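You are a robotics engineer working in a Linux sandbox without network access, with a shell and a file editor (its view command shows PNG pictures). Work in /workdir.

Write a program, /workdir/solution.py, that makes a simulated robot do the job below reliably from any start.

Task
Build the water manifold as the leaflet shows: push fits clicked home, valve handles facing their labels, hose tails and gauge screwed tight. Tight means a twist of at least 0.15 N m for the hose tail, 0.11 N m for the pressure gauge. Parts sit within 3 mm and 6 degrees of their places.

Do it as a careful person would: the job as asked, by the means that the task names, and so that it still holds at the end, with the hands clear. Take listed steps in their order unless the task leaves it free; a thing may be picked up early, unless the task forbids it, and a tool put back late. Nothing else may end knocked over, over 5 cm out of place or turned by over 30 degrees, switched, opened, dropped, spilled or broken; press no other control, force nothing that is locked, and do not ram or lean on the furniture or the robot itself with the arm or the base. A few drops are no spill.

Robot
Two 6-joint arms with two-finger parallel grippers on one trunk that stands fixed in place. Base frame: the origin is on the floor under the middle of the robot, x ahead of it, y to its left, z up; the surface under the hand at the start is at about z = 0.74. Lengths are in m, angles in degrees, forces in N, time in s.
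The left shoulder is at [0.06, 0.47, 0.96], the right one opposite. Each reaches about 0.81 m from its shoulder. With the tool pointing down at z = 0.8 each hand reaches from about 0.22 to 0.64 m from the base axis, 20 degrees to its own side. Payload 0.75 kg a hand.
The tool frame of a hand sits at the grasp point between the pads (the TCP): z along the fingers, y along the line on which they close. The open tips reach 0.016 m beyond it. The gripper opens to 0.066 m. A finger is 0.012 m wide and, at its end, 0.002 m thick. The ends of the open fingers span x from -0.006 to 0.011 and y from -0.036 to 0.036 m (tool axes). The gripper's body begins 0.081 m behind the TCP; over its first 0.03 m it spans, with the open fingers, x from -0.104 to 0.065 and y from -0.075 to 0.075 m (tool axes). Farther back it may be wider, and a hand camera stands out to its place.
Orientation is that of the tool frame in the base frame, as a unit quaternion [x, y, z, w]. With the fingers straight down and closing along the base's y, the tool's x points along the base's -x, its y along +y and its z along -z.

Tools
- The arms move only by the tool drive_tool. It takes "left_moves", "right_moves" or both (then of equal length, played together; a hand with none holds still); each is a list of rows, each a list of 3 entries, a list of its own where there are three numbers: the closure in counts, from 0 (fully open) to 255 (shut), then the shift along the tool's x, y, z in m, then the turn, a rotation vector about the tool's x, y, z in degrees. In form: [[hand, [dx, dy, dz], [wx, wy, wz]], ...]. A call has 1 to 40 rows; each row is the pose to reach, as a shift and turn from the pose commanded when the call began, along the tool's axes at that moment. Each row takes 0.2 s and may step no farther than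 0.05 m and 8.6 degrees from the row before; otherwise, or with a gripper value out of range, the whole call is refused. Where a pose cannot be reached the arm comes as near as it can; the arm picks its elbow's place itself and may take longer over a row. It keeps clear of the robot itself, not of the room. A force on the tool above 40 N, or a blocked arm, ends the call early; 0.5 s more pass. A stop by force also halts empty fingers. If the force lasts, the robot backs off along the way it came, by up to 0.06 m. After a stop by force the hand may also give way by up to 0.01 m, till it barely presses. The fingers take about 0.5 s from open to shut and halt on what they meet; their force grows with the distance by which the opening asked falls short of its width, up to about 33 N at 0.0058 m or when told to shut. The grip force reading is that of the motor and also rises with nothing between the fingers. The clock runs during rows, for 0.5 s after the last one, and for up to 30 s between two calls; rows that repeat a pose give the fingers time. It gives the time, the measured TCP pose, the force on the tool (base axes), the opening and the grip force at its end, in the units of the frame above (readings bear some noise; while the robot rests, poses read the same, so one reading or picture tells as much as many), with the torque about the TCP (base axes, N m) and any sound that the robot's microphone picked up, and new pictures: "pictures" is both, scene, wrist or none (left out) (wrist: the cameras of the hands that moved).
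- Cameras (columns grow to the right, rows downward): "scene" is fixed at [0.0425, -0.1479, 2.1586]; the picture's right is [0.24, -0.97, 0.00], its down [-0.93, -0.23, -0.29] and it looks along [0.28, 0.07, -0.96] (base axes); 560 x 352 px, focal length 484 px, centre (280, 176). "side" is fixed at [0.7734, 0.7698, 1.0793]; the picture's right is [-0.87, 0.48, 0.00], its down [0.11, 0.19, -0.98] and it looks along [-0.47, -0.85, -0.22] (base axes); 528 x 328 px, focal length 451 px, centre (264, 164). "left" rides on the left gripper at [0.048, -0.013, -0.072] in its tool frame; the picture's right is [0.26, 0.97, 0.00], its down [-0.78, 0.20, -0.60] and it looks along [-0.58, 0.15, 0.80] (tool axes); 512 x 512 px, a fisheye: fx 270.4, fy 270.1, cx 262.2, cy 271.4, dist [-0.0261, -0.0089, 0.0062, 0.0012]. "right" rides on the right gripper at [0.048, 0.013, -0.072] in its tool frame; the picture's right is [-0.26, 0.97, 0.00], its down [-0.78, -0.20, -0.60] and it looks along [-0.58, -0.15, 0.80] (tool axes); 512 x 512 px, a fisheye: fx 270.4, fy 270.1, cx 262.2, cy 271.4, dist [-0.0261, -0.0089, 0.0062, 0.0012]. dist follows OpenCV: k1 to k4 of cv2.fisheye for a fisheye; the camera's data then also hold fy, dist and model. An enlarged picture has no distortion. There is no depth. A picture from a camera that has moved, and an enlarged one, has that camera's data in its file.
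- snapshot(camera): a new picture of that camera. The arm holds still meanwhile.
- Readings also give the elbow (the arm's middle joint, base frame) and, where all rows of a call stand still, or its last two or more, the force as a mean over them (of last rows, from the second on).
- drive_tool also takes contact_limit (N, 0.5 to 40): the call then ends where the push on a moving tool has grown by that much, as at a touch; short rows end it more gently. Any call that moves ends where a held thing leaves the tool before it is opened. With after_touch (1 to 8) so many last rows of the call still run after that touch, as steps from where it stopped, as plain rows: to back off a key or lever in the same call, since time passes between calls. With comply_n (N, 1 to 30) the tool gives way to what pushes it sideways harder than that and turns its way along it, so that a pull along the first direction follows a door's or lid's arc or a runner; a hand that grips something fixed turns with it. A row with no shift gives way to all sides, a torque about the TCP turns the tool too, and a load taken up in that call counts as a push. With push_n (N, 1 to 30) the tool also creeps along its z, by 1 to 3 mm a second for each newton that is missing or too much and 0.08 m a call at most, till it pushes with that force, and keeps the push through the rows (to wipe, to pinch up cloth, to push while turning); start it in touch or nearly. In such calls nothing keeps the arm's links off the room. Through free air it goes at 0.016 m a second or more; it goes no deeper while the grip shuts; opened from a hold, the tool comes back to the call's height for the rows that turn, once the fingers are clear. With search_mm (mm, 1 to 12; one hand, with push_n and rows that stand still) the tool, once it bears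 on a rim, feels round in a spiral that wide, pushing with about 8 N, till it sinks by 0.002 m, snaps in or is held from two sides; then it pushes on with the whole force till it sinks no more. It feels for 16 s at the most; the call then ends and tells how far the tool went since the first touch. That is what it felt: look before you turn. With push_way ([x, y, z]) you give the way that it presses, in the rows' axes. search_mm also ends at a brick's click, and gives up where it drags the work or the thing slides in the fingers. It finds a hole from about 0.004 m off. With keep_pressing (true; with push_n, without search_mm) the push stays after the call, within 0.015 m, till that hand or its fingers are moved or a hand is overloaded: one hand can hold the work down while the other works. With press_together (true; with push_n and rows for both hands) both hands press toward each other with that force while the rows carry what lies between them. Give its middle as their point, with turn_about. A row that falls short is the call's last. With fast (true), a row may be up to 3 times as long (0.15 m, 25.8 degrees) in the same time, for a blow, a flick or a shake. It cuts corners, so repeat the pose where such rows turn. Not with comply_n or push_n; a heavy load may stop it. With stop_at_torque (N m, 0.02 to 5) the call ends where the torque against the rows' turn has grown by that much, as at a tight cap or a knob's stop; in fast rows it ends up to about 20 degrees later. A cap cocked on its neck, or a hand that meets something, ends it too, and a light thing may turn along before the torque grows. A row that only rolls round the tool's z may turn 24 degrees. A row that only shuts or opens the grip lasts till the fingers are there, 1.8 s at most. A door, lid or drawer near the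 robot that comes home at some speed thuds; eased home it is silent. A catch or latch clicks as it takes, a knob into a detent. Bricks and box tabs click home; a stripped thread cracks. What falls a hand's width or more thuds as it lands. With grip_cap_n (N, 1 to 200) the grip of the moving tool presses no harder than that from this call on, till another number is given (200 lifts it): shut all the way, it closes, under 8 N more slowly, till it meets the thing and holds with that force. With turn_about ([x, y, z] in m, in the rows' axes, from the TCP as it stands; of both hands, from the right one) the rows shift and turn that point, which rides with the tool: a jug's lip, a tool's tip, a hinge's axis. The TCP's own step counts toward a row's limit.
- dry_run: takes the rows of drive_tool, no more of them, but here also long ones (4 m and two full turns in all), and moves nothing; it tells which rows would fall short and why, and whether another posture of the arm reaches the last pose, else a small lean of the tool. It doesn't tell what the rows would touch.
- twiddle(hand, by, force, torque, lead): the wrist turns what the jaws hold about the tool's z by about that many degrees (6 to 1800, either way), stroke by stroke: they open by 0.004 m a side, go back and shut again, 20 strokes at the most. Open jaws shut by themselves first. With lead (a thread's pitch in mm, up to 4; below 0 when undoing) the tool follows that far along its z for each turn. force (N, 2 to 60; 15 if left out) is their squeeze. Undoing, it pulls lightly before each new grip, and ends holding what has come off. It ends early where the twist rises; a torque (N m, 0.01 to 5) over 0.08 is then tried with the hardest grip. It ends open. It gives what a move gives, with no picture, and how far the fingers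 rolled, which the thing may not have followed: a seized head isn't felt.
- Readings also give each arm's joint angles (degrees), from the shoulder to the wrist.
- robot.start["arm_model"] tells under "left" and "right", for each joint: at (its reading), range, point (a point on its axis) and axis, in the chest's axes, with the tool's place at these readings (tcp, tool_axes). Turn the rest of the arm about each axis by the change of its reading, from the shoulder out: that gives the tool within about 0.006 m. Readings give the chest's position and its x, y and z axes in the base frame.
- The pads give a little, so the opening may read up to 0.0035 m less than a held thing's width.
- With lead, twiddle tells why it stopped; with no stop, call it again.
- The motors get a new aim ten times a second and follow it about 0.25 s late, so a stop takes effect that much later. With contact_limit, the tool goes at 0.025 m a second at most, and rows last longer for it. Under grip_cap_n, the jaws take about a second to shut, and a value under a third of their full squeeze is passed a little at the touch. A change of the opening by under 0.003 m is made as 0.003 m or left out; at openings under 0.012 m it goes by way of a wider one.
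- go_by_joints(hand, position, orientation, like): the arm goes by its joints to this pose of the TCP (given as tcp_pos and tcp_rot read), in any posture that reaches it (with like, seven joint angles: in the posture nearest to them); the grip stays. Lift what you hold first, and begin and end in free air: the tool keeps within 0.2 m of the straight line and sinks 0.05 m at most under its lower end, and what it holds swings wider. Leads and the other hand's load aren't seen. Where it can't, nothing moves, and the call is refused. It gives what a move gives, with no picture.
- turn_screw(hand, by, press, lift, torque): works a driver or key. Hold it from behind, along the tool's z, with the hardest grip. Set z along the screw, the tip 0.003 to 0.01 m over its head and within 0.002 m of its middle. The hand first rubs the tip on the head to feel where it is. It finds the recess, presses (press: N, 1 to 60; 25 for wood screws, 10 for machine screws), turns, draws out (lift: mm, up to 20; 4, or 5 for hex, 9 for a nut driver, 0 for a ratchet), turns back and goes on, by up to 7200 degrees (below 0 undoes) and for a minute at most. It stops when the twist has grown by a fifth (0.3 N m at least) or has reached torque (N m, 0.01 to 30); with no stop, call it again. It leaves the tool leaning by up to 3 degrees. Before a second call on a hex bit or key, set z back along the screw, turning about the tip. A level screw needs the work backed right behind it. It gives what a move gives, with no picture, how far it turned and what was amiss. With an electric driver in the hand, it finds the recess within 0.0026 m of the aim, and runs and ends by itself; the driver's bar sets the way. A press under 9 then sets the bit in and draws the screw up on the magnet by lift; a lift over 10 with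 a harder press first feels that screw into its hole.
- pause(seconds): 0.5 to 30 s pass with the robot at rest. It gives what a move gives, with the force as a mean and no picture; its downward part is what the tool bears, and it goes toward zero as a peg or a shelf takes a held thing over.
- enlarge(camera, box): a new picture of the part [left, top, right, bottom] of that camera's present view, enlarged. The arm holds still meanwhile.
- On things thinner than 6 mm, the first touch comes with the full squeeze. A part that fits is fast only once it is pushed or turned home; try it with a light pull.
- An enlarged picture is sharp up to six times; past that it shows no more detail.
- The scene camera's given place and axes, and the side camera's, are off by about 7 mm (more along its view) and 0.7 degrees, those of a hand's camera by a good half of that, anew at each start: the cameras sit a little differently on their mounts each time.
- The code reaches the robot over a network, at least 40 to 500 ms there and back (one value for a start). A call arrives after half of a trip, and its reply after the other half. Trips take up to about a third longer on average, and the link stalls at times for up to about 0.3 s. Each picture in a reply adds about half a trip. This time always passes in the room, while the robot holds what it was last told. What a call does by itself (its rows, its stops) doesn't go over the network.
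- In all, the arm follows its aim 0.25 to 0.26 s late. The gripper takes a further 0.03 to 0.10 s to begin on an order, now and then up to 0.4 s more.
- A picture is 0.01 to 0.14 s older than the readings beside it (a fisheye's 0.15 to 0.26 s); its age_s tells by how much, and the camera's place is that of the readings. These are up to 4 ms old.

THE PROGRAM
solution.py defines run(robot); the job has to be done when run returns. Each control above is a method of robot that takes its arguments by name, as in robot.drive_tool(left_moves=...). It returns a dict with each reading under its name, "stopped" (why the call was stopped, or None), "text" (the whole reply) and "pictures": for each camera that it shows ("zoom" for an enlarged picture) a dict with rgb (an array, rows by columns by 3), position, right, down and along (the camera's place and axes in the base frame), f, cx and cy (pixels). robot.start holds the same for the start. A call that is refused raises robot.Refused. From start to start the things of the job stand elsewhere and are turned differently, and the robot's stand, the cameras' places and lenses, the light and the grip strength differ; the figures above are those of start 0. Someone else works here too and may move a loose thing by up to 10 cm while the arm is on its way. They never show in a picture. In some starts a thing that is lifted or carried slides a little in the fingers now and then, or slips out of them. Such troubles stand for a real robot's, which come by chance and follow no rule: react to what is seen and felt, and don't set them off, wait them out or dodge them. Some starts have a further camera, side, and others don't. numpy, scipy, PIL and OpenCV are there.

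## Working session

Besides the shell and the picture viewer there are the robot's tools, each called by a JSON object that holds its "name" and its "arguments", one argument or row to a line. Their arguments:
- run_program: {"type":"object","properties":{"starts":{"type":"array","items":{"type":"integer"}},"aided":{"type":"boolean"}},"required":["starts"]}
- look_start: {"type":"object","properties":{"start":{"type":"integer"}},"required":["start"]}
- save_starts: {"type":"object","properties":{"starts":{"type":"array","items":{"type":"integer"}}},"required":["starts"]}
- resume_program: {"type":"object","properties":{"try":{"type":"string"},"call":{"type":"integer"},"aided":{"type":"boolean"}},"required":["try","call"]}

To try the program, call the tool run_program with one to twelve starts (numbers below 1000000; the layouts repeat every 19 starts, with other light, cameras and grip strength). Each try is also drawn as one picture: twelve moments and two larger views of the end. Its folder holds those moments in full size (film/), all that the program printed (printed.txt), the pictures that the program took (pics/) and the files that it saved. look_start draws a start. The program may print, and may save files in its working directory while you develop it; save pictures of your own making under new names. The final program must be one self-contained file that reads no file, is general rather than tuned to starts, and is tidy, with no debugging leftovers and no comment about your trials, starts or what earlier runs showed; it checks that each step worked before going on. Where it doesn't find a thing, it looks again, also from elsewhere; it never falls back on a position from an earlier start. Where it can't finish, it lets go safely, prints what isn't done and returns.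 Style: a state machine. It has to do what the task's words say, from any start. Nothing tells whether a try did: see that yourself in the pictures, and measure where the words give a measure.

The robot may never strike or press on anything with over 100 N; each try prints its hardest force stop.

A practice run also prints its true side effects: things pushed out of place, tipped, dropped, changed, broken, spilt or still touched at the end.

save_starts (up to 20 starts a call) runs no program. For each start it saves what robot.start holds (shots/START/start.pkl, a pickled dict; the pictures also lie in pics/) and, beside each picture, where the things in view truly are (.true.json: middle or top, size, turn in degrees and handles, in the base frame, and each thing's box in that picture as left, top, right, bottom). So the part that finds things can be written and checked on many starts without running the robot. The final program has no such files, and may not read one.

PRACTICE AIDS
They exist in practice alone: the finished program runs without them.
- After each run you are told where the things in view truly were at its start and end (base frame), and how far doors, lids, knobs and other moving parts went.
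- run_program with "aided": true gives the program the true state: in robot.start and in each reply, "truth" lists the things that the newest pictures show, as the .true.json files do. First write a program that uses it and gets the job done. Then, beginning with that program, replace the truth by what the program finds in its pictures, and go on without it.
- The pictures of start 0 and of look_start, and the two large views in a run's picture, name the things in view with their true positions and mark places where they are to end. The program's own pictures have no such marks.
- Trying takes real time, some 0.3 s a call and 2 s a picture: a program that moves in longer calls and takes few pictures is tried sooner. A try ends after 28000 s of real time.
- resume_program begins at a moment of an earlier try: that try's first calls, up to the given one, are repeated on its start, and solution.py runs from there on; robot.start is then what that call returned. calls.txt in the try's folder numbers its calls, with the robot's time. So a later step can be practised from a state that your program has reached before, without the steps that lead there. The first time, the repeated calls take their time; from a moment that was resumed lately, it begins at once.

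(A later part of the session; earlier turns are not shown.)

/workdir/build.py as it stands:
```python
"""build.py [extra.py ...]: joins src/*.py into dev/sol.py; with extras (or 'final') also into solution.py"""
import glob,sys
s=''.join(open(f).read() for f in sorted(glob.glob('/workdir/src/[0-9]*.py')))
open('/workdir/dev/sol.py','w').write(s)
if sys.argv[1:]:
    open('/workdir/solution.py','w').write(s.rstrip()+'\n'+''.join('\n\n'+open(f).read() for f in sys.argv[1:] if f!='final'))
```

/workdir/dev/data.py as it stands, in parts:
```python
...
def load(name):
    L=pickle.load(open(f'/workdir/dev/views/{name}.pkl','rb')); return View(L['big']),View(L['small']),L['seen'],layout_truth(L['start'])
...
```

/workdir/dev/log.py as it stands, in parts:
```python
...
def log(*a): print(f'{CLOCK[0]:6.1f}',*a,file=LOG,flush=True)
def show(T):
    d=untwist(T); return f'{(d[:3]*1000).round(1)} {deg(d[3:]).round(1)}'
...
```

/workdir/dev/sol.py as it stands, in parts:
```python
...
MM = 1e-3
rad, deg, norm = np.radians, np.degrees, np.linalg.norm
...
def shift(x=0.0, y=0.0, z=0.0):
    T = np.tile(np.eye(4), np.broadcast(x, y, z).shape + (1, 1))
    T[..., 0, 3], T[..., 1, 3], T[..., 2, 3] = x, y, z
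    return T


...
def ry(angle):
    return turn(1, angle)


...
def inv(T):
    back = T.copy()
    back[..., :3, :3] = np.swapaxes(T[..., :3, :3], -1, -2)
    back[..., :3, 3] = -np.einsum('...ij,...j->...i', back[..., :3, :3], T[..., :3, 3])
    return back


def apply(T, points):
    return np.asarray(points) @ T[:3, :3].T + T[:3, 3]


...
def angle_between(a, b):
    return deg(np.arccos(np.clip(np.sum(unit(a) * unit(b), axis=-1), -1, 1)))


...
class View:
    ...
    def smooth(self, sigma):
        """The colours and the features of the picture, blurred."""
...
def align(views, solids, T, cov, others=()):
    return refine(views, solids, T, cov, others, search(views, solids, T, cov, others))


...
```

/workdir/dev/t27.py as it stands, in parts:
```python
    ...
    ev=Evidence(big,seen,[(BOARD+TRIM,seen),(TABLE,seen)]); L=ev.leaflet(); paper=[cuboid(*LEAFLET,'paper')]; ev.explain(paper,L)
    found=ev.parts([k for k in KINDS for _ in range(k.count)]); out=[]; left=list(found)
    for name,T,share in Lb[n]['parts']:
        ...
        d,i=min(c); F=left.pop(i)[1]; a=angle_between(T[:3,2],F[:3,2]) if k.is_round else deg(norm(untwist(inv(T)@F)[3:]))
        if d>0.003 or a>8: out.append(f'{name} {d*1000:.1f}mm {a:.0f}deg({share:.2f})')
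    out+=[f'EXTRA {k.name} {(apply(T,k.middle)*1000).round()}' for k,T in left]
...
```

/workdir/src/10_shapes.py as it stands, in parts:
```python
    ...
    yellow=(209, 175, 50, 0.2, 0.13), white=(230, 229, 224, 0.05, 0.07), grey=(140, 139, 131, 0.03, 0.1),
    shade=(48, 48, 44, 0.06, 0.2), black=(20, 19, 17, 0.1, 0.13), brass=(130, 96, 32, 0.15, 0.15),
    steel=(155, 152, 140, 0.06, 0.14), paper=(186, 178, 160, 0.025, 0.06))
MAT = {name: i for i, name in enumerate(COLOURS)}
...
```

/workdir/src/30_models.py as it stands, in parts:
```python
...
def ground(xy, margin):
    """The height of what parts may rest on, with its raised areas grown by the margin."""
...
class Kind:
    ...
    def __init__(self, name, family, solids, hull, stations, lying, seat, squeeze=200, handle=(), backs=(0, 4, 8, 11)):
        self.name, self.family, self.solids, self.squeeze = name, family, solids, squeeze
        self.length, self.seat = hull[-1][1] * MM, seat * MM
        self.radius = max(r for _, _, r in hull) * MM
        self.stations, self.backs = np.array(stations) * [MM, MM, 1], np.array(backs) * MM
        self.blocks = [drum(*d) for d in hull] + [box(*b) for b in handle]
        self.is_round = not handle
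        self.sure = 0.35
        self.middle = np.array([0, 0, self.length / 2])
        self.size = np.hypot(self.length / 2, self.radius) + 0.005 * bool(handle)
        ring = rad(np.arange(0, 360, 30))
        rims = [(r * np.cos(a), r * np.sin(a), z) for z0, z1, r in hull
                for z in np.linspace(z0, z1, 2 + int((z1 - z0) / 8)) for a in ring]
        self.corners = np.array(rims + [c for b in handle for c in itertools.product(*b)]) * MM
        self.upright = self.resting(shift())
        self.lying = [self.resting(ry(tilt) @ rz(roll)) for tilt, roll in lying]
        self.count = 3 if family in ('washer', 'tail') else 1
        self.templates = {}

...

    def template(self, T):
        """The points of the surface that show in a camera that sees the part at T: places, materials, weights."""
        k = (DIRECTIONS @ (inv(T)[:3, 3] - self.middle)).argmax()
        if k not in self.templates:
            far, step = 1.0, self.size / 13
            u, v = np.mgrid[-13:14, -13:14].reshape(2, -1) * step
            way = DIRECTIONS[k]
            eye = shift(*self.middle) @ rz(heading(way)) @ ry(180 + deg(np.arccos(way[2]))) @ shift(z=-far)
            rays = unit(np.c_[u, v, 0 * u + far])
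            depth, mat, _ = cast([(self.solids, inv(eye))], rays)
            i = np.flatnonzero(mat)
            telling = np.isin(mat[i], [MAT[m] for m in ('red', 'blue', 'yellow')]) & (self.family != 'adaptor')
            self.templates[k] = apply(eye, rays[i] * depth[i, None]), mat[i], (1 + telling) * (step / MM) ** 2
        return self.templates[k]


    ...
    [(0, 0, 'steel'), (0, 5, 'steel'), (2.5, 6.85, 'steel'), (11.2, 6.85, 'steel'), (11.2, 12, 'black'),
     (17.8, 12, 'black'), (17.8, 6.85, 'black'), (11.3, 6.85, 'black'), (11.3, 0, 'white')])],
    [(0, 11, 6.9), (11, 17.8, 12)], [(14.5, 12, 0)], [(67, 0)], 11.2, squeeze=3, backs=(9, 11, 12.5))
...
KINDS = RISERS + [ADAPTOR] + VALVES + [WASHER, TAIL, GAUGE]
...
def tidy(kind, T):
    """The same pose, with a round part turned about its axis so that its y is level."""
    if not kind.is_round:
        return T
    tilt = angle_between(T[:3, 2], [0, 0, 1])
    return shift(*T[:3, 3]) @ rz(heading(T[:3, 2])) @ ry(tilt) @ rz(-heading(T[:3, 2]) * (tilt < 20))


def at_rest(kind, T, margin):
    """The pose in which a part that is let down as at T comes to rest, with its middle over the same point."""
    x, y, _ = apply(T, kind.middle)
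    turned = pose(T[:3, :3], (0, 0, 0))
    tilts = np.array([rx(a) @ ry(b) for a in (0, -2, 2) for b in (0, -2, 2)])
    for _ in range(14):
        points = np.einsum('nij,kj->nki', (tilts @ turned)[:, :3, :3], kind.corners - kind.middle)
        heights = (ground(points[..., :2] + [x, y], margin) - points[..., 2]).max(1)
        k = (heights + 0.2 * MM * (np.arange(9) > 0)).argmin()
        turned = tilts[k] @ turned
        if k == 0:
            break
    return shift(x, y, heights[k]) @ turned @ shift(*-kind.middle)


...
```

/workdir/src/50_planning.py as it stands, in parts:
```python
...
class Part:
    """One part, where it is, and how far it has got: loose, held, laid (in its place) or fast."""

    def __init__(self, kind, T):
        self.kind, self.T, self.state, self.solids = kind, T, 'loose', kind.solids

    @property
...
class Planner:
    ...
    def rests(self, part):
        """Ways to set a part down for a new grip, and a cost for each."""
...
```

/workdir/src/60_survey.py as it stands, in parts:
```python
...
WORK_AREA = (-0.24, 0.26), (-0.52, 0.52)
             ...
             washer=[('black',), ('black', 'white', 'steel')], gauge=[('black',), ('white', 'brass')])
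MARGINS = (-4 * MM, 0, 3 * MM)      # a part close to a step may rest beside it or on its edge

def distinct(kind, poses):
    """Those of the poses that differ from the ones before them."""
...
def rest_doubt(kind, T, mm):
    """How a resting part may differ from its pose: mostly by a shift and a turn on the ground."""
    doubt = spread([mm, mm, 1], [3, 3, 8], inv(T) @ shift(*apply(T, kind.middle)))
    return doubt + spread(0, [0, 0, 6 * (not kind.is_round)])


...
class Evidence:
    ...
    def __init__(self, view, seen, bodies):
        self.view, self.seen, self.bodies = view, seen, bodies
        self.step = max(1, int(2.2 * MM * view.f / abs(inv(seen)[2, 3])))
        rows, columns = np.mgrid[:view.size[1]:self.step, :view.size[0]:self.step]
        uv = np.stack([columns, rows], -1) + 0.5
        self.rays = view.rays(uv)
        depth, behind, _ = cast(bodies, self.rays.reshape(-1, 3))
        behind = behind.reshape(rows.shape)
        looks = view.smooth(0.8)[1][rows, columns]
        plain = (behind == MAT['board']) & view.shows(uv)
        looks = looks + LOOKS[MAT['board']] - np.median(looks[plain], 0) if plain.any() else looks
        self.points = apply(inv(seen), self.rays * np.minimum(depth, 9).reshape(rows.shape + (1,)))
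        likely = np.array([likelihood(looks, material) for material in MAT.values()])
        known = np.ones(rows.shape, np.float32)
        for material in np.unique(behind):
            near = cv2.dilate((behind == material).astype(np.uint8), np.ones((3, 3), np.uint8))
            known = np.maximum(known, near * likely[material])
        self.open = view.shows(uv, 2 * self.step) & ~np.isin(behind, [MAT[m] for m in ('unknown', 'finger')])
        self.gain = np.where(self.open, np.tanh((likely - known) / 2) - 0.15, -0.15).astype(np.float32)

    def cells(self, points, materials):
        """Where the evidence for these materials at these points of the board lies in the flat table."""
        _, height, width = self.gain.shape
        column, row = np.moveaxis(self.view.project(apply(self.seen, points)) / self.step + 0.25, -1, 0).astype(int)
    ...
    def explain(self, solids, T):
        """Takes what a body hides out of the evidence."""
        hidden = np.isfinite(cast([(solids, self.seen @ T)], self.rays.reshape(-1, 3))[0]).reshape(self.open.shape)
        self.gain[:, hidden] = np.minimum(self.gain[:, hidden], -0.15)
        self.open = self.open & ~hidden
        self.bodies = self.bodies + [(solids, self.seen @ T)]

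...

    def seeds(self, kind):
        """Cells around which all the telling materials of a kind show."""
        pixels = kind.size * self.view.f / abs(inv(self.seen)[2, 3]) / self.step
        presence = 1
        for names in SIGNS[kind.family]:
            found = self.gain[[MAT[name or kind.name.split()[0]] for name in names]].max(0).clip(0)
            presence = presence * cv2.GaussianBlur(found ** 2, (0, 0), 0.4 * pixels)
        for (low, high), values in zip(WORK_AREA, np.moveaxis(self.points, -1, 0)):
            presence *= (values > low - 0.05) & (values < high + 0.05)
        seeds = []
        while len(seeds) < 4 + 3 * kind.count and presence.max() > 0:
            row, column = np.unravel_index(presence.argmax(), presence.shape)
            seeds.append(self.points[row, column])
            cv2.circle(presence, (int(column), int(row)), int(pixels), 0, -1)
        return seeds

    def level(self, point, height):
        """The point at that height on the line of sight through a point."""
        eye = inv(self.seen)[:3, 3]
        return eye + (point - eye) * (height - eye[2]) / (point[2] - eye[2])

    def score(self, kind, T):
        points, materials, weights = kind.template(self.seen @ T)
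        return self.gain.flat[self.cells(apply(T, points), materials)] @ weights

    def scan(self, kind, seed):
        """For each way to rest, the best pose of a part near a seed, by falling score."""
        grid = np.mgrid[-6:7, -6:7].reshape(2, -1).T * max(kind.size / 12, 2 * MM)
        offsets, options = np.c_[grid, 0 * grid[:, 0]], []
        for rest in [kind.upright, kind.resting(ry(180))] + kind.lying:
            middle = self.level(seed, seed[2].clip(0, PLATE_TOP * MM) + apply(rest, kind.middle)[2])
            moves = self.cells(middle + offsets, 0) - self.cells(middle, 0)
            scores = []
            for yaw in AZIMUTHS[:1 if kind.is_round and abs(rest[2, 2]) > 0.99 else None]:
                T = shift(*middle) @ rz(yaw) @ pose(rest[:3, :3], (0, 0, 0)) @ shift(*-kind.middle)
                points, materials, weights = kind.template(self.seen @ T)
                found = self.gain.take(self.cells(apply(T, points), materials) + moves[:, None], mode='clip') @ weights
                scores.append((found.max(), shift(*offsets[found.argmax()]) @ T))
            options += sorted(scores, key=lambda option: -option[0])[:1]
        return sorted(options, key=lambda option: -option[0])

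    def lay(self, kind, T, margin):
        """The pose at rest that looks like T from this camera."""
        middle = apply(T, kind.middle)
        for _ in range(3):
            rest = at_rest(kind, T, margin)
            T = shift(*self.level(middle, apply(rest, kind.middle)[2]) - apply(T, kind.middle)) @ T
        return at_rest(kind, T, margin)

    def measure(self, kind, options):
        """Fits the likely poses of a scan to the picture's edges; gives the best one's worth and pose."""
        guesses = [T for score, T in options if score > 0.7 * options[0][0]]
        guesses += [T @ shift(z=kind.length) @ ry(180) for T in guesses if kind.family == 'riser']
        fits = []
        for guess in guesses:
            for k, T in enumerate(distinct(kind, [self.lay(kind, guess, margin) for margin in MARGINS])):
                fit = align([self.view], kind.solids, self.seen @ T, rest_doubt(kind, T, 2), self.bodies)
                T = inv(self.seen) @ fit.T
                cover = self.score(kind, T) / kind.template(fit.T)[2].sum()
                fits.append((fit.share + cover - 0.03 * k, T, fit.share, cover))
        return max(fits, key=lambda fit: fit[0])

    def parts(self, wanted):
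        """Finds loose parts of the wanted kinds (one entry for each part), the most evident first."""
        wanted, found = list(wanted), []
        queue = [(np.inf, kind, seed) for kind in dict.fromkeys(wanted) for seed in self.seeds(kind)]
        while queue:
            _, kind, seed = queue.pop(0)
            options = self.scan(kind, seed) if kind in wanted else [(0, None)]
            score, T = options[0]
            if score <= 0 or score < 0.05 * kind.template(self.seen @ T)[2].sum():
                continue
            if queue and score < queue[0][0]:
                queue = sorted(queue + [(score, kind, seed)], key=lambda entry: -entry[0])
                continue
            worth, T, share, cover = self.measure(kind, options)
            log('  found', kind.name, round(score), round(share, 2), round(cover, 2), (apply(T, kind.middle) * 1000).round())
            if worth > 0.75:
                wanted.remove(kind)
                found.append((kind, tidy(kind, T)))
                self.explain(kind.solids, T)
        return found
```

View /workdir/pics/a.png

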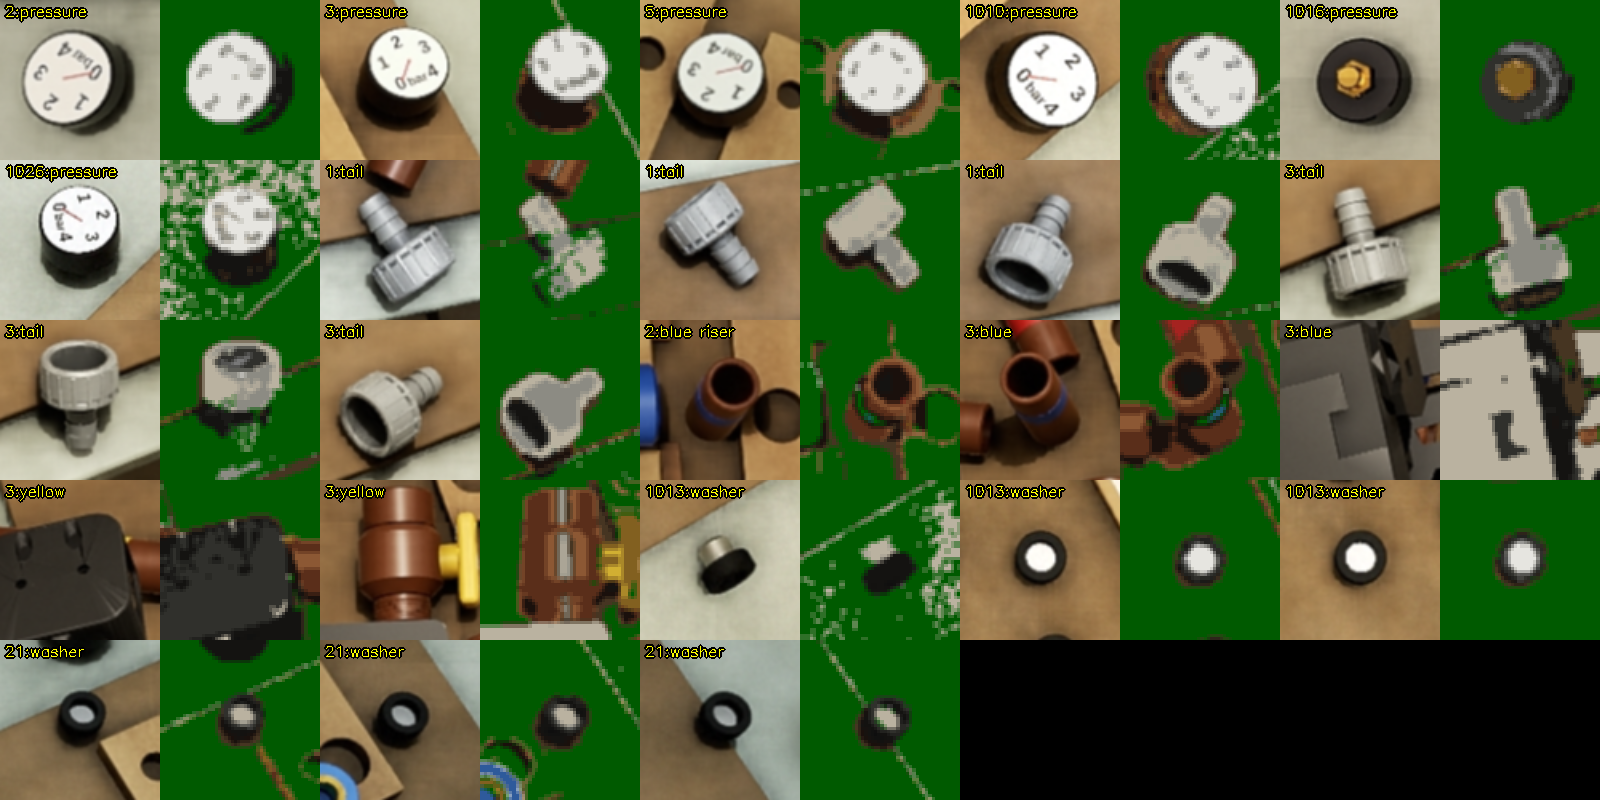

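```bash
cd /workdir && python - <<'E'
p='src/10_shapes.py'; s=open(p).read()
s=s.replace("paper=(186, 178, 160, 0.025, 0.06))","paper=(186, 178, 160, 0.025, 0.06), mesh=(205, 205, 198, 0.05, 0.16))")
s=s.replace("black=(20, 19, 17, 0.1, 0.13)","black=(22, 20, 17, 0.11, 0.16)")
open(p,'w').write(s)
p='src/30_models.py'; s=open(p).read()
s=s.replace("(11.3, 0, 'white')","(11.3, 0, 'mesh')")
s=s.replace("""        points = np.einsum('nij,kj->nki', (tilts @ turned)[:, :3, :3], kind.corners - kind.middle)
        heights = (ground(points[..., :2] + [x, y], margin) - points[..., 2]).max(1)
        k = (heights + 0.2 * MM * (np.arange(9) > 0)).argmin()
""","""        trials = (tilts @ turned)[:, :3, :3]
        points = np.einsum('nij,kj->nki', trials, kind.corners - kind.middle)
        heights = (ground(points[..., :2] + [x, y], margin) - points[..., 2]).max(1)
        k = (heights + 0.12 * MM * norm(tilts[:, :2, 2], axis=1) / rad(2)).argmin()
""")
s=s.replace("ring = rad(np.arange(0, 360, 30))","ring = rad(np.arange(0, 360, 15))")
open(p,'w').write(s)
p='src/60_survey.py'; s=open(p).read()
s=s.replace("""            known = np.maximum(known, near * likely[material])
""","""            known = np.maximum(known, near * likely[material])
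        bright = view.smooth(0.8)[1][..., 2]
        rough = cv2.GaussianBlur(np.hypot(*np.gradient(bright)), (0, 0), self.step)[rows, columns]
        even = cv2.erode((behind == MAT['table']).astype(np.uint8), np.ones((5, 5), np.uint8))
        known += even * np.clip(2 - rough * self.step / 0.011, -4, 2)
        rival = np.maximum(likely.max(0) - likely - 1, 0)
""")
s=s.replace("""        self.gain = np.where(self.open, np.tanh((likely - known) / 2) - 0.15, -0.15).astype(np.float32)""",
"""        gain = np.minimum(np.tanh((likely - known) / 2), 1 - np.tanh(rival / 5))
        self.gain = np.where(self.open, gain - 0.15, -0.15).astype(np.float32)""")
i=s.index("    def seeds("); j=s.index("    def level(")
s=s[:i]+'''    def seeds(self, kind):
        """Points around which the materials of a kind show."""
        pixels = kind.size * self.view.f / abs(inv(self.seen)[2, 3]) / self.step
        _, materials, weights = (np.concatenate(column) for column in zip(
            *(kind.template(self.seen @ rest) for rest in [kind.upright] + kind.lying)))
        shares = np.bincount(materials, weights) / weights.sum()
        presence = 1
        for material in np.flatnonzero(shares > 0.05):
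            found = cv2.GaussianBlur(self.gain[material].clip(0) ** 2, (0, 0), 0.4 * pixels)
            presence = presence * (found + 0.003) ** shares[material]
        for (low, high), values in zip(WORK_AREA, np.moveaxis(self.points, -1, 0)):
            presence *= (values > low - 0.05) & (values < high + 0.05)
        seeds = []
        while len(seeds) < 8 + 2 * kind.count and presence.max() > 0.01:
            row, column = np.unravel_index(presence.argmax(), presence.shape)
            seeds.append(self.points[row, column])
            cv2.circle(presence, (int(column), int(row)), int(pixels), 0, -1)
        return seeds

'''+s[j:]
i=s.index("SIGNS = "); j=s.index("MARGINS =")
s=s[:i]+s[j:]
i=s.index("    def measure(")
s=s[:i]+'''    def measure(self, kind, options):
        """Fits the likely poses of a scan to the picture's edges; gives the best one and its share of edges."""
        guesses = [T for score, T in options if score > 0.7 * options[0][0]]
        guesses += [T @ shift(z=kind.length) @ ry(180) for T in guesses if kind.family == 'riser']
        fits = []
        for guess in guesses:
            for k, T in enumerate(distinct(kind, [self.lay(kind, guess, margin) for margin in MARGINS])):
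                fit = align([self.view], kind.solids, self.seen @ T, rest_doubt(kind, T, 2), self.bodies)
                T = inv(self.seen) @ fit.T
                odd = 0.03 * k + 0.08 * (T[2, 2] < -0.9)
                fits.append((fit.share + self.cover(kind, T) - odd, T, fit.share))
        return max(fits, key=lambda fit: fit[0])[1:]

    def parts(self, wanted):
        """Finds loose parts of the wanted kinds (one entry for each part), the most evident first."""
        wanted, found = list(wanted), []
        queue = [(np.inf, kind, seed, None) for kind in dict.fromkeys(wanted) for seed in self.seeds(kind)]
        while queue:
            queue.sort(key=lambda entry: entry[0])
            _, kind, seed, measured = queue.pop()
            if kind not in wanted:
                continue
            if measured is None:
                options = self.scan(kind, seed)
                worth, T = options[0]
                if self.cover(kind, T) < 0.12:
                    continue
                if not queue or worth >= queue[-1][0]:
                    measured = self.measure(kind, options)
            if measured is not None:
                T, share = measured
                worth, cover = self.score(kind, T) * share ** 2, self.cover(kind, T)
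                if cover < 0.12 or share + cover < 0.85:
                    continue
                if not queue or worth >= queue[-1][0]:
                    log('  found', kind.name, round(worth), round(share, 2), round(cover, 2), (apply(T, kind.middle) * 1000).round())
                    wanted.remove(kind)
                    found.append((kind, tidy(kind, T)))
                    self.explain(kind.solids, T)
                    continue
            queue.append((worth, kind, seed, measured))
        return found
'''
s=s.replace('''    def scan(self''','''    def cover(self, kind, T):
        return self.score(kind, T) / kind.template(self.seen @ T)[2].sum()

    def scan(self''')
open(p,'w').write(s)
E
python build.py; cd dev; python t27.py -v 1 2 3 4 5 6 8 9 21 40 > /tmp/a.txt & python t27.py -v 1007 1008 1010 1011 1012 1013 1016 1020 1023 1024 1026 > /tmp/b.txt; wait; cat /tmp/a.txt /tmp/b.txt | grep -v "^  found"; cat /tmp/a.txt /tmp/b.txt | awk '/^  found/{if ($5+$6<1.15) print}'
```

```text
1 11s 14 14 [213.   0.] -6.0 red riser 0.3mm 179deg(0.96); hose tail 3.8mm 18deg(0.58); yellow valve 0.1mm 19deg(0.76)
2 11s 14 14 [184.  96.] 1.0 
3 19s 12 14 [192. -48.] -3.0 MISS strainer washer; MISS strainer washer; MISS strainer washer; red riser 0.6mm 179deg(0.75); red valve 0.1mm 20deg(0.62); MISS hose tail; MISS blue valve; MISS yellow riser; yellow valve 3.2mm 14deg(0.59); MISS pressure gauge; EXTRA hose tail [  18. -386.   36.]; EXTRA pressure gauge [  6. 372.  29.]; EXTRA strainer washer [-86. 384.  22.]; EXTRA strainer washer [-156.  373.   22.]; EXTRA strainer washer [-45. 387.  22.]
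4 13s 14 14 [208. -16.] 4.0 red riser 0.8mm 179deg(0.95)
5 12s 14 14 [213. -31.] 5.0 MISS strainer washer; MISS strainer washer; MISS strainer washer; red riser 0.7mm 178deg(0.76); blue valve 0.3mm 13deg(0.81); yellow valve 0.4mm 21deg(0.78); pressure gauge 3.6mm 12deg(0.66); EXTRA strainer washer [-121.  544.   10.]; EXTRA strainer washer [-122. -566.   10.]; EXTRA strainer washer [-93. 544.  10.]
6 9s 14 14 [221. -48.] 0.0 
8 9s 14 14 [200.  72.] -3.0 strainer washer 1.5mm 8deg(0.97); yellow valve 4.9mm 54deg(0.82)
9 9s 14 14 [206.  17.] 6.0 MISS strainer washer; strainer washer 0.6mm 9deg(0.92); MISS strainer washer; red valve 0.5mm 24deg(0.78); hose tail 10.3mm 28deg(0.87); EXTRA strainer washer [-72. 471.  10.]; EXTRA strainer washer [ 75. 505.  10.]
21 8s 14 14 [184.  96.] 1.0 strainer washer 6.3mm 65deg(0.95); strainer washer 6.2mm 65deg(0.90); strainer washer 13.0mm 0deg(0.92); red riser 0.6mm 179deg(0.89)
40 9s 13 14 [184.  96.] 2.0 strainer washer 6.2mm 65deg(0.92); strainer washer 18.0mm 66deg(0.89); MISS blue riser; yellow valve 0.4mm 22deg(0.76)
1007 15s 14 14 [200.  89.] -3.0 MISS strainer washer; MISS strainer washer; MISS strainer washer; blue valve 0.5mm 20deg(0.89); EXTRA strainer washer [-223. -534.   10.]; EXTRA strainer washer [-150. -542.   10.]; EXTRA strainer washer [  35. -509.   10.]
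1008 12s 14 14 [213.   0.] -5.0 hose tail 2.3mm 12deg(0.65); yellow valve 0.2mm 20deg(0.74)
1010 10s 14 14 [192. -55.] -3.0 red riser 0.5mm 179deg(0.93); hose tail 2.7mm 12deg(0.55); yellow valve 3.5mm 1deg(0.77)
1011 10s 14 14 [205. -16.] 4.0 hose tail 2.7mm 13deg(0.61)
1012 12s 14 14 [216. -40.] 6.0 yellow valve 0.5mm 22deg(0.80); pressure gauge 3.3mm 11deg(0.67)
1013 8s 14 14 [221. -55.] 0.0 
1016 8s 14 14 [208.  17.] 6.0 
1020 10s 14 14 [192. -48.] -4.0 strainer washer 8.3mm 10deg(0.61); yellow valve 4.3mm 23deg(0.69)
1023 12s 14 14 [189. -48.] 2.0 MISS strainer washer; red riser 3.1mm 177deg(0.80); pressure gauge 4.7mm 17deg(0.68); EXTRA strainer washer [240. 168.  10.]
1024 10s 13 14 [ 176. -112.] -1.0 red valve 0.5mm 19deg(0.82); MISS hose tail; yellow valve 4.7mm 16deg(0.75); MISS pressure gauge; EXTRA hose tail [  18. -380.   36.]
1026 10s 14 14 [200.  89.] -3.0 MISS strainer washer; MISS strainer washer; MISS strainer washer; blue valve 0.3mm 20deg(0.84); hose tail 0.2mm 11deg(0.82); EXTRA strainer washer [-138.  503.   10.]; EXTRA strainer washer [-106.  513.   10.]; EXTRA strainer washer [ 19. 570.  10.]
  found pressure gauge 285 0.73 0.34 [  39. -375.   30.]
  found hose tail 145 0.52 0.48 [-193.  184.   19.]
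  found blue riser 261 0.74 0.39 [ 11. 217.  48.]
  found red valve 415 0.6 0.35 [-169.  275.   31.]
  found hose tail 113 0.39 0.63 [  18. -386.   36.]
  found pressure gauge 88 0.32 0.57 [  6. 372.  29.]
  found strainer washer 24 0.28 0.68 [-86. 384.  22.]
  found strainer washer 18 0.24 0.69 [-156.  373.   22.]
  found strainer washer 14 0.2 0.74 [-45. 387.  22.]
  found pressure gauge 213 0.69 0.36 [  28. -376.   33.]
  found strainer washer 59 0.43 0.71 [-121.  544.   10.]
  found strainer washer 34 0.36 0.61 [-122. -566.   10.]
  found strainer washer 16 0.23 0.69 [-93. 544.  10.]
  found hose tail 178 0.58 0.44 [147. 213.  21.]
  found strainer washer 48 0.37 0.75 [ 75. 505.  10.]
  found strainer washer 50 0.38 0.73 [  35. -509.   10.]
  found strainer washer 52 0.52 0.6 [ 152. -164.   19.]
  found strainer washer 22 0.33 0.54 [240. 168.  10.]
  found strainer washer 59 0.6 0.44 [-106.  513.   10.]
```

```bash
cd /workdir && python - <<'E'
p='src/60_survey.py'; s=open(p).read()
s=s.replace("""            found = cv2.GaussianBlur(self.gain[material].clip(0) ** 2, (0, 0), 0.4 * pixels)
            presence = presence * (found + 0.003) ** shares[material]
""","""            near, around = (cv2.GaussianBlur(self.gain[material].clip(0) ** 2, (0, 0), k * pixels) for k in (0.4, 1.2))
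            presence = presence * ((near - around).clip(0) + 0.003) ** shares[material]
""")
s=s.replace("if cover < 0.12 or share + cover < 0.85:","if cover < 0.12 or share < 0.5:")
s=s.replace("""                fits.append((fit.share + self.cover(kind, T) - odd, T, fit.share))
""","""                fits.append((fit.share + self.cover(kind, T) - odd, T, fit.share))
                log('    try', kind.name, k, T[2, :3].round(2), round(fit.share, 2), round(self.cover(kind, T), 2), (apply(T, kind.middle) * 1000).round())
""")
open(p,'w').write(s)
E
python build.py; cd dev; python t27.py -v 21 1 1024 > /tmp/a.txt; grep -E "washer|^[0-9]" /tmp/a.txt | head -40;  grep -E "valve" /tmp/a.txt | head -40; python - <<'E'
from data import *
Lb=pickle.load(open('labels.pkl','rb'))
for n in ('21','1'): print([(a,T[2,:3].round(2)) for a,T,s in Lb[n]['parts'] if 'valve' in a or 'washer' in a])
E
```

```text
    try strainer washer 0 [-0.01  0.01 -1.  ] 0.7 0.46 [ -45. -366.   21.]
    try strainer washer 0 [-0.9  -0.01  0.43] 0.88 0.55 [ -45. -366.   22.]
    try strainer washer 0 [-0.01  0.01  1.  ] 0.89 0.53 [ -47. -360.   21.]
    try strainer washer 0 [ 0.01  0.01 -1.  ] 0.74 0.48 [ 133. -234.   21.]
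    try strainer washer 0 [-0.9  -0.02  0.43] 0.9 0.52 [ 131. -234.   22.]
    try strainer washer 0 [-0.01  0.01  1.  ] 0.94 0.52 [ 128. -229.   21.]
    try strainer washer 0 [-0.9  -0.01  0.43] 0.94 0.54 [-107. -410.   10.]
    try strainer washer 1 [-0.59  0.1   0.8 ] 0.72 0.51 [-110. -404.   17.]
    try strainer washer 2 [-0.73  0.08  0.67] 0.84 0.51 [-109. -404.   19.]
    try strainer washer 0 [-0.01 -0.01 -1.  ] 0.7 0.36 [-108. -406.    8.]
    try strainer washer 1 [-0.    0.01 -1.  ] 0.73 0.51 [-109. -404.   21.]
    try strainer washer 0 [0.   0.06 1.  ] 0.93 0.5 [-109. -404.    9.]
    try strainer washer 1 [0.   0.01 1.  ] 0.95 0.52 [-111. -397.   21.]
  found strainer washer 227 0.94 0.54 [-107. -410.   10.]
  found strainer washer 215 0.94 0.52 [ 128. -229.   21.]
  found strainer washer 204 0.88 0.55 [ -45. -366.   22.]
21 7s 14 14 [184.  96.] 1.0 strainer washer 6.2mm 65deg(0.90); strainer washer 17.6mm 65deg(0.92); red riser 0.6mm 179deg(0.89)
    try strainer washer 0 [ 0. -0. -1.] 0.79 0.51 [-125. -169.   21.]
    try strainer washer 0 [-0.    0.01  1.  ] 0.94 0.52 [-126. -166.   21.]
    try strainer washer 0 [ 0.  0. -1.] 0.81 0.53 [ -80. -135.   21.]
    try strainer washer 0 [-0.    0.01  1.  ] 0.96 0.5 [ -82. -132.   21.]
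    try strainer washer 0 [-0.91 -0.02  0.42] 0.67 0.43 [ -80. -135.   22.]
    try strainer washer 0 [-0.01  0.01  1.  ] 0.9 0.5 [ -48. -364.   21.]
    try strainer washer 0 [ 0.01 -0.03 -1.  ] 0.66 0.34 [ -48. -364.   20.]
    try strainer washer 0 [-0.9   0.03  0.44] 0.79 0.47 [ -45. -369.   22.]
  found strainer washer 224 0.94 0.52 [-126. -166.   21.]
  found strainer washer 224 0.96 0.5 [ -82. -132.   21.]
  found strainer washer 191 0.9 0.5 [ -48. -364.   21.]
1 9s 14 14 [213.   0.] -6.0 red riser 0.6mm 179deg(0.96); hose tail 3.8mm 18deg(0.58); yellow valve 0.1mm 19deg(0.76)
    try strainer washer 0 [-0.01 -0.01  1.  ] 0.89 0.57 [ -12. -220.   21.]
    try strainer washer 0 [-0.  0. -1.] 0.74 0.57 [  -9. -219.   21.]
    try strainer washer 1 [ 0.   -0.33 -0.94] 0.65 0.57 [ -12. -218.   29.]
    try strainer washer 0 [-0.01 -0.01 -1.  ] 0.73 0.56 [ -98. -366.   21.]
    try strainer washer 0 [ 0.01 -0.01  1.  ] 0.87 0.54 [-100. -365.   21.]
    try strainer washer 0 [ 0.01 -0.    1.  ] 0.83 0.54 [-100. -365.   21.]
    try strainer washer 0 [-0.01 -0.01 -1.  ] 0.73 0.56 [ -98. -366.   21.]
    try strainer washer 0 [ 0.02 -0.01  1.  ] 0.89 0.52 [-122. -299.   21.]
    try strainer washer 0 [-0.02 -0.01 -1.  ] 0.83 0.49 [-121. -300.   21.]
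  found strainer washer 219 0.89 0.57 [ -12. -220.   21.]
  found strainer washer 199 0.89 0.52 [-122. -299.   21.]
    try blue valve 0 [ 0.41 -0.91  0.01] 0.83 0.68 [-101.  347.   32.]
    try blue valve 0 [ 0.3   0.95 -0.03] 0.5 0.58 [-101.  348.   31.]
    try yellow valve 0 [ 0.44 -0.9  -0.  ] 0.85 0.58 [-157.  262.   31.]
    try yellow valve 0 [ 0.4   0.91 -0.04] 0.55 0.57 [-157.  262.   31.]
    try red valve 0 [ 0.41 -0.91  0.  ] 0.84 0.7 [  8. 364.  31.]
    try red valve 0 [ 0.43  0.9  -0.03] 0.56 0.61 [  8. 365.  31.]
    try yellow valve 0 [ 0.42 -0.91 -0.01] 0.85 0.58 [-157.  262.   31.]
    try yellow valve 0 [ 0.41  0.91 -0.04] 0.55 0.57 [-157.  263.   31.]
  found blue valve 1580 0.83 0.68 [-101.  347.   32.]
  found red valve 1578 0.84 0.7 [  8. 364.  31.]
  found yellow valve 1348 0.85 0.58 [-157.  262.   31.]
    try red valve 0 [ 0.41 -0.91  0.01] 0.84 0.78 [ 50. 420.  20.]
    try red valve 1 [ 0.42 -0.91  0.03] 0.84 0.78 [ 49. 419.  22.]
    try red valve 0 [ 0.36  0.93 -0.02] 0.62 0.63 [ 50. 419.  19.]
    try red valve 1 [ 0.38  0.92 -0.07] 0.58 0.65 [ 50. 419.  22.]
    try red valve 2 [ 0.42  0.9  -0.15] 0.56 0.68 [ 50. 419.  25.]
    try blue valve 0 [ 0.55 -0.84  0.  ] 0.71 0.7 [ 50. 420.  19.]
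    try blue valve 1 [ 0.55 -0.83  0.05] 0.73 0.71 [ 50. 419.  21.]
    try blue valve 2 [ 0.56 -0.82  0.04] 0.72 0.74 [ 49. 418.  25.]
    try blue valve 0 [0.51 0.86 0.03] 0.56 0.58 [ 49. 419.  20.]
    try blue valve 1 [ 0.53  0.85 -0.02] 0.53 0.62 [ 48. 418.  22.]
    try blue valve 2 [ 0.45  0.87 -0.18] 0.38 0.54 [ 49. 416.  24.]
    try yellow valve 0 [ 0.41 -0.91  0.01] 0.7 0.71 [ 50. 420.  20.]
    try yellow valve 1 [ 0.41 -0.91  0.04] 0.7 0.69 [ 50. 419.  22.]
    try yellow valve 2 [ 0.43 -0.9   0.04] 0.7 0.7 [ 49. 419.  25.]
    try yellow valve 0 [0.49 0.87 0.02] 0.5 0.61 [ 49. 419.  20.]
    try yellow valve 1 [ 0.51  0.86 -0.02] 0.51 0.63 [ 48. 419.  22.]
    try yellow valve 2 [ 0.41  0.89 -0.2 ] 0.36 0.63 [ 50. 419.  25.]
    try blue valve 0 [ 0.39 -0.92  0.  ] 0.81 0.68 [136. 199.  31.]
    try blue valve 0 [0.38 0.93 0.01] 0.54 0.52 [135. 199.  31.]
    try yellow valve 0 [ 0.45 -0.89  0.01] 0.71 0.63 [-95. 362.  32.]
    try yellow valve 0 [ 0.41  0.91 -0.05] 0.49 0.56 [-96. 362.  31.]
  found red valve 1780 0.84 0.78 [ 50. 420.  20.]
    try yellow valve 0 [ 0.42 -0.91 -0.01] 0.62 0.52 [135. 199.  32.]
    try yellow valve 1 [ 0.6  -0.8  -0.02] 0.65 0.48 [135. 199.  33.]
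    try yellow valve 0 [0.5  0.87 0.03] 0.44 0.41 [135. 199.  31.]
  found blue valve 1435 0.81 0.68 [136. 199.  31.]
  found yellow valve 997 0.71 0.63 [-95. 362.  32.]
1 9s 14 14 [213.   0.] -6.0 red riser 0.6mm 179deg(0.96); hose tail 3.8mm 18deg(0.58); yellow valve 0.1mm 19deg(0.76)
    try yellow valve 0 [0.08 0.99 0.09] 0.52 0.71 [-204.  202.   20.]
[('strainer washer', array([-0.01,  0.01,  1.  ])), ('strainer washer', array([-0.01,  0.01,  1.  ])), ('strainer washer', array([0.  , 0.01, 1.  ])), ('red valve', array([ 0.41, -0.91,  0.  ])), ('blue valve', array([ 0.43, -0.9 ,  0.  ])), ('yellow valve', array([ 0.43, -0.9 ,  0.  ]))]
[('strainer washer', array([ 0., -0.,  1.])), ('strainer washer', array([-0.01, -0.  ,  1.  ])), ('strainer washer', array([-0.  ,  0.01,  1.  ])), ('red valve', array([ 0.41, -0.91,  0.01])), ('blue valve', array([ 0.4 , -0.91,  0.  ])), ('yellow valve', array([ 0.14, -0.99, -0.  ]))]
```

```bash
cd /workdir && python - <<'E'
p='src/60_survey.py'; s=open(p).read()
i=s.index("    def measure("); j=s.index("    def parts(")
s=s[:i]+'''    def measure(self, kind, options):
        """Fits the poses of a scan to the picture's edges; gives the likely ones and the best share of edges."""
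        guesses = [T for score, T in options if score > 0.7 * options[0][0]]
        guesses += [T @ shift(z=kind.length) @ ry(180) for T in guesses if kind.family == 'riser']
        fits = []
        for guess in guesses:
            for k, T in enumerate(distinct(kind, [self.lay(kind, guess, margin) for margin in MARGINS])):
                fit = align([self.view], kind.solids, self.seen @ T, rest_doubt(kind, T, 2), self.bodies)
                T = tidy(kind, inv(self.seen) @ fit.T)
                fits.append((fit.share + self.cover(kind, T) - 0.02 * k - kind.rarity(T), T, fit.share))
        fits.sort(key=lambda fit: -fit[0])
        return distinct(kind, [T for worth, T, _ in fits if worth > fits[0][0] - 0.25])[:5], fits[0][2]

'''+s[j:]
s=s.replace("""                T, share = measured
""","""                (T, *_), share = measured
""")
s=s.replace("found.append((kind, tidy(kind, T)))","found.append(Part(kind, *measured[0]))")
s=s.replace("MARGINS = (-4 * MM, 0, 3 * MM)","MARGINS = (-1.5 * MM, 2 * MM, -4.5 * MM)")
open(p,'w').write(s)
p='src/30_models.py'; s=open(p).read()
s=s.replace('''    def template(self, T):''','''    def rarity(self, T):
        """A small count against the ways in which a part seldom rests."""
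        return 0.1 * (T[2, 2] < (0.9 if self.family in ('washer', 'gauge') else -0.9))

    def template(self, T):''')
open(p,'w').write(s)
p='src/50_planning.py'; s=open(p).read()
s=s.replace('''    def __init__(self, kind, T):
        self.kind, self.T, self.state, self.solids = kind, T, 'loose', kind.solids
''','''    def __init__(self, kind, T, *others):
        self.kind, self.T, self.state, self.solids = kind, T, 'loose', kind.solids
        self.others = others        # poses that would look much the same from where it was seen
''')
open(p,'w').write(s)
p='dev/t27.py'; s=open(p).read()
s=s.replace("found=ev.parts([k for k in KINDS for _ in range(k.count)]);","ps=ev.parts([k for k in KINDS for _ in range(k.count)]); found=[(p.kind,p.T) for p in ps]; alt={id(p.T):p.others for p in ps};")
s=s.replace("if d>0.003 or a>8: out.append(f'{name} {d*1000:.1f}mm {a:.0f}deg({share:.2f})')","""err=lambda F:(norm(apply(T,k.middle)-apply(F,k.middle)),angle_between(T[:3,2],F[:3,2]))
        d,a=err(F); ok=any(e[0]<0.003 and e[1]<8 for e in map(err,alt[id(F)]))
        if d>0.003 or a>8: out.append(f'{name} {d*1000:.1f}mm {a:.0f}deg({share:.2f})'+'(alt ok)'*ok)""")
open(p,'w').write(s)
E
python build.py; cd dev; python t27.py -v 1 2 3 4 5 6 8 9 21 40 > /tmp/a.txt & python t27.py -v 1007 1008 1010 1011 1012 1013 1016 1020 1023 1024 1026 > /tmp/b.txt; wait; cat /tmp/a.txt /tmp/b.txt | grep -v "^  found"; cat /tmp/a.txt /tmp/b.txt | awk '/^  found/{if ($5+$6<1.1) print}'
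```

```text
1 10s 14 14 [213.   0.] -6.0 hose tail 3.8mm 18deg(0.58)
2 11s 14 14 [184.  96.] 1.0 
3 15s 11 14 [192. -48.] -3.0 MISS blue valve; MISS yellow riser; yellow valve 3.2mm 0deg(0.59); MISS pressure gauge
4 12s 14 14 [208. -16.] 4.0 strainer washer 0.7mm 8deg(0.97); red riser 0.5mm 179deg(0.95)(alt ok); red valve 6.0mm 0deg(0.84)(alt ok)
5 12s 14 14 [213. -31.] 5.0 red riser 0.7mm 178deg(0.76)(alt ok); pressure gauge 3.6mm 12deg(0.66)
6 9s 14 14 [221. -48.] 0.0 
8 9s 14 14 [200.  72.] -3.0 red riser 0.4mm 180deg(0.94)(alt ok); yellow valve 5.1mm 1deg(0.82)
9 9s 14 14 [206.  17.] 6.0 red riser 0.6mm 179deg(0.97)(alt ok); hose tail 10.3mm 28deg(0.87)
21 11s 14 14 [184.  96.] 1.0 red riser 0.6mm 179deg(0.89)(alt ok)
40 9s 14 14 [184.  96.] 2.0 strainer washer 13.6mm 1deg(0.89)(alt ok)
1007 10s 14 14 [200.  89.] -3.0 
1008 10s 14 14 [213.   0.] -5.0 
1010 10s 14 14 [192. -55.] -3.0 hose tail 5.5mm 15deg(0.55); yellow valve 3.2mm 0deg(0.77)
1011 10s 14 14 [205. -16.] 4.0 strainer washer 0.5mm 8deg(0.91); hose tail 2.7mm 13deg(0.61)
1012 10s 14 14 [216. -40.] 6.0 pressure gauge 3.3mm 11deg(0.67)
1013 11s 14 14 [221. -55.] 0.0 
1016 6s 14 14 [208.  17.] 6.0 
1020 10s 14 14 [192. -48.] -4.0 strainer washer 7.5mm 15deg(0.61); yellow valve 4.1mm 1deg(0.69)
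1023 16s 14 14 [189. -48.] 2.0 red riser 0.6mm 179deg(0.80)(alt ok); pressure gauge 4.7mm 17deg(0.68)
1024 11s 14 14 [ 176. -112.] -1.0 yellow valve 4.5mm 1deg(0.75)
1026 12s 14 14 [200.  89.] -3.0 hose tail 0.2mm 11deg(0.82)
  found pressure gauge 292 0.73 0.35 [  39. -375.   30.]
  found hose tail 133 0.52 0.46 [-193.  184.   19.]
  found red valve 419 0.6 0.35 [-169.  275.   32.]
  found pressure gauge 213 0.69 0.36 [  28. -376.   33.]
  found hose tail 172 0.58 0.43 [147. 213.  21.]
  found strainer washer 55 0.59 0.46 [ 151. -164.   17.]
```

```bash
cd /workdir/dev; python t27.py -v -d 3 9 1020 1023 | grep -vE "riser|valve"; python - <<'E'
from data import *
Lb=pickle.load(open('labels.pkl','rb'))
for n in ('3','9','1020'): print([(a,(apply(T,[0,0,0.02])*1000).round(),T[2,2].round(2)) for a,T,s in Lb[n]['parts'] if 'pressure' in a or 'tail' in a])
E
```

```text
  found hose tail 819 0.91 0.74 [-163.  -54.   27.]
  found gauge adaptor 648 0.89 0.57 [-145. -257.   29.]
  found hose tail 413 0.7 0.62 [-193. -158.   21.]
  found hose tail 319 0.67 0.67 [-188.  186.   19.]
  found strainer washer 211 0.97 0.48 [-134. -375.   21.]
  found strainer washer 200 0.96 0.44 [ -92. -115.   21.]
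  found strainer washer 183 0.93 0.45 [-135. -321.   21.]
  found gauge adaptor 1002 0.95 0.82 [ -91. -428.   17.]
  found hose tail 818 0.9 0.74 [-150.  -85.   27.]
  found pressure gauge 709 0.9 0.58 [   6. -476.   18.]
  found hose tail 557 0.82 0.8 [-113. -187.   27.]
  found strainer washer 257 1.0 0.53 [-148. -273.   21.]
  found strainer washer 251 0.95 0.57 [-127. -318.   21.]
  found strainer washer 231 0.91 0.58 [-180. -182.   21.]
  found hose tail 172 0.58 0.43 [147. 213.  21.]
  found hose tail 831 0.9 0.75 [  81. -207.   27.]
  found hose tail 826 0.88 0.78 [-148.  112.   27.]
  found gauge adaptor 619 0.83 0.71 [-179. -152.   28.]
  found pressure gauge 449 0.75 0.51 [ -10. -395.   30.]
  found hose tail 281 0.67 0.5 [184. 177.  15.]
  found strainer washer 227 0.95 0.52 [-104. -173.   21.]
  found strainer washer 204 0.95 0.47 [-117. -361.   21.]
  found strainer washer 55 0.59 0.46 [ 151. -164.   17.]
  found gauge adaptor 1000 0.96 0.75 [-116. -395.   29.]
  found hose tail 811 0.9 0.73 [-139.   -9.   27.]
  found hose tail 547 0.88 0.55 [-190.  -69.   21.]
  found pressure gauge 417 0.68 0.58 [  10. -284.   30.]
  found hose tail 311 0.69 0.53 [-106.  472.   15.]
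  found strainer washer 192 0.93 0.46 [-117. -227.   21.]
  found strainer washer 187 0.88 0.51 [-138. -129.   21.]
  found strainer washer 182 0.9 0.46 [ 106. -175.   21.]
[('hose tail', array([-191.,  186.,   19.]), np.float64(0.11)), ('hose tail', array([-191., -158.,   24.]), np.float64(-0.71)), ('hose tail', array([-164.,  -51.,   29.]), np.float64(-0.39)), ('pressure gauge', array([   9., -374.,   32.]), np.float64(1.0))]
[('hose tail', array([144., 203.,  24.]), np.float64(-0.74)), ('hose tail', array([-110., -187.,   28.]), np.float64(-0.34)), ('hose tail', array([-153.,  -86.,   29.]), np.float64(-0.39)), ('pressure gauge', array([   6., -476.,   16.]), np.float64(-1.0))]
[('hose tail', array([185., 174.,  16.]), np.float64(-0.32)), ('hose tail', array([-145.,  113.,   29.]), np.float64(-0.35)), ('hose tail', array([  81., -203.,   29.]), np.float64(-0.39)), ('pressure gauge', array([ -10., -396.,   32.]), np.float64(1.0))]
```

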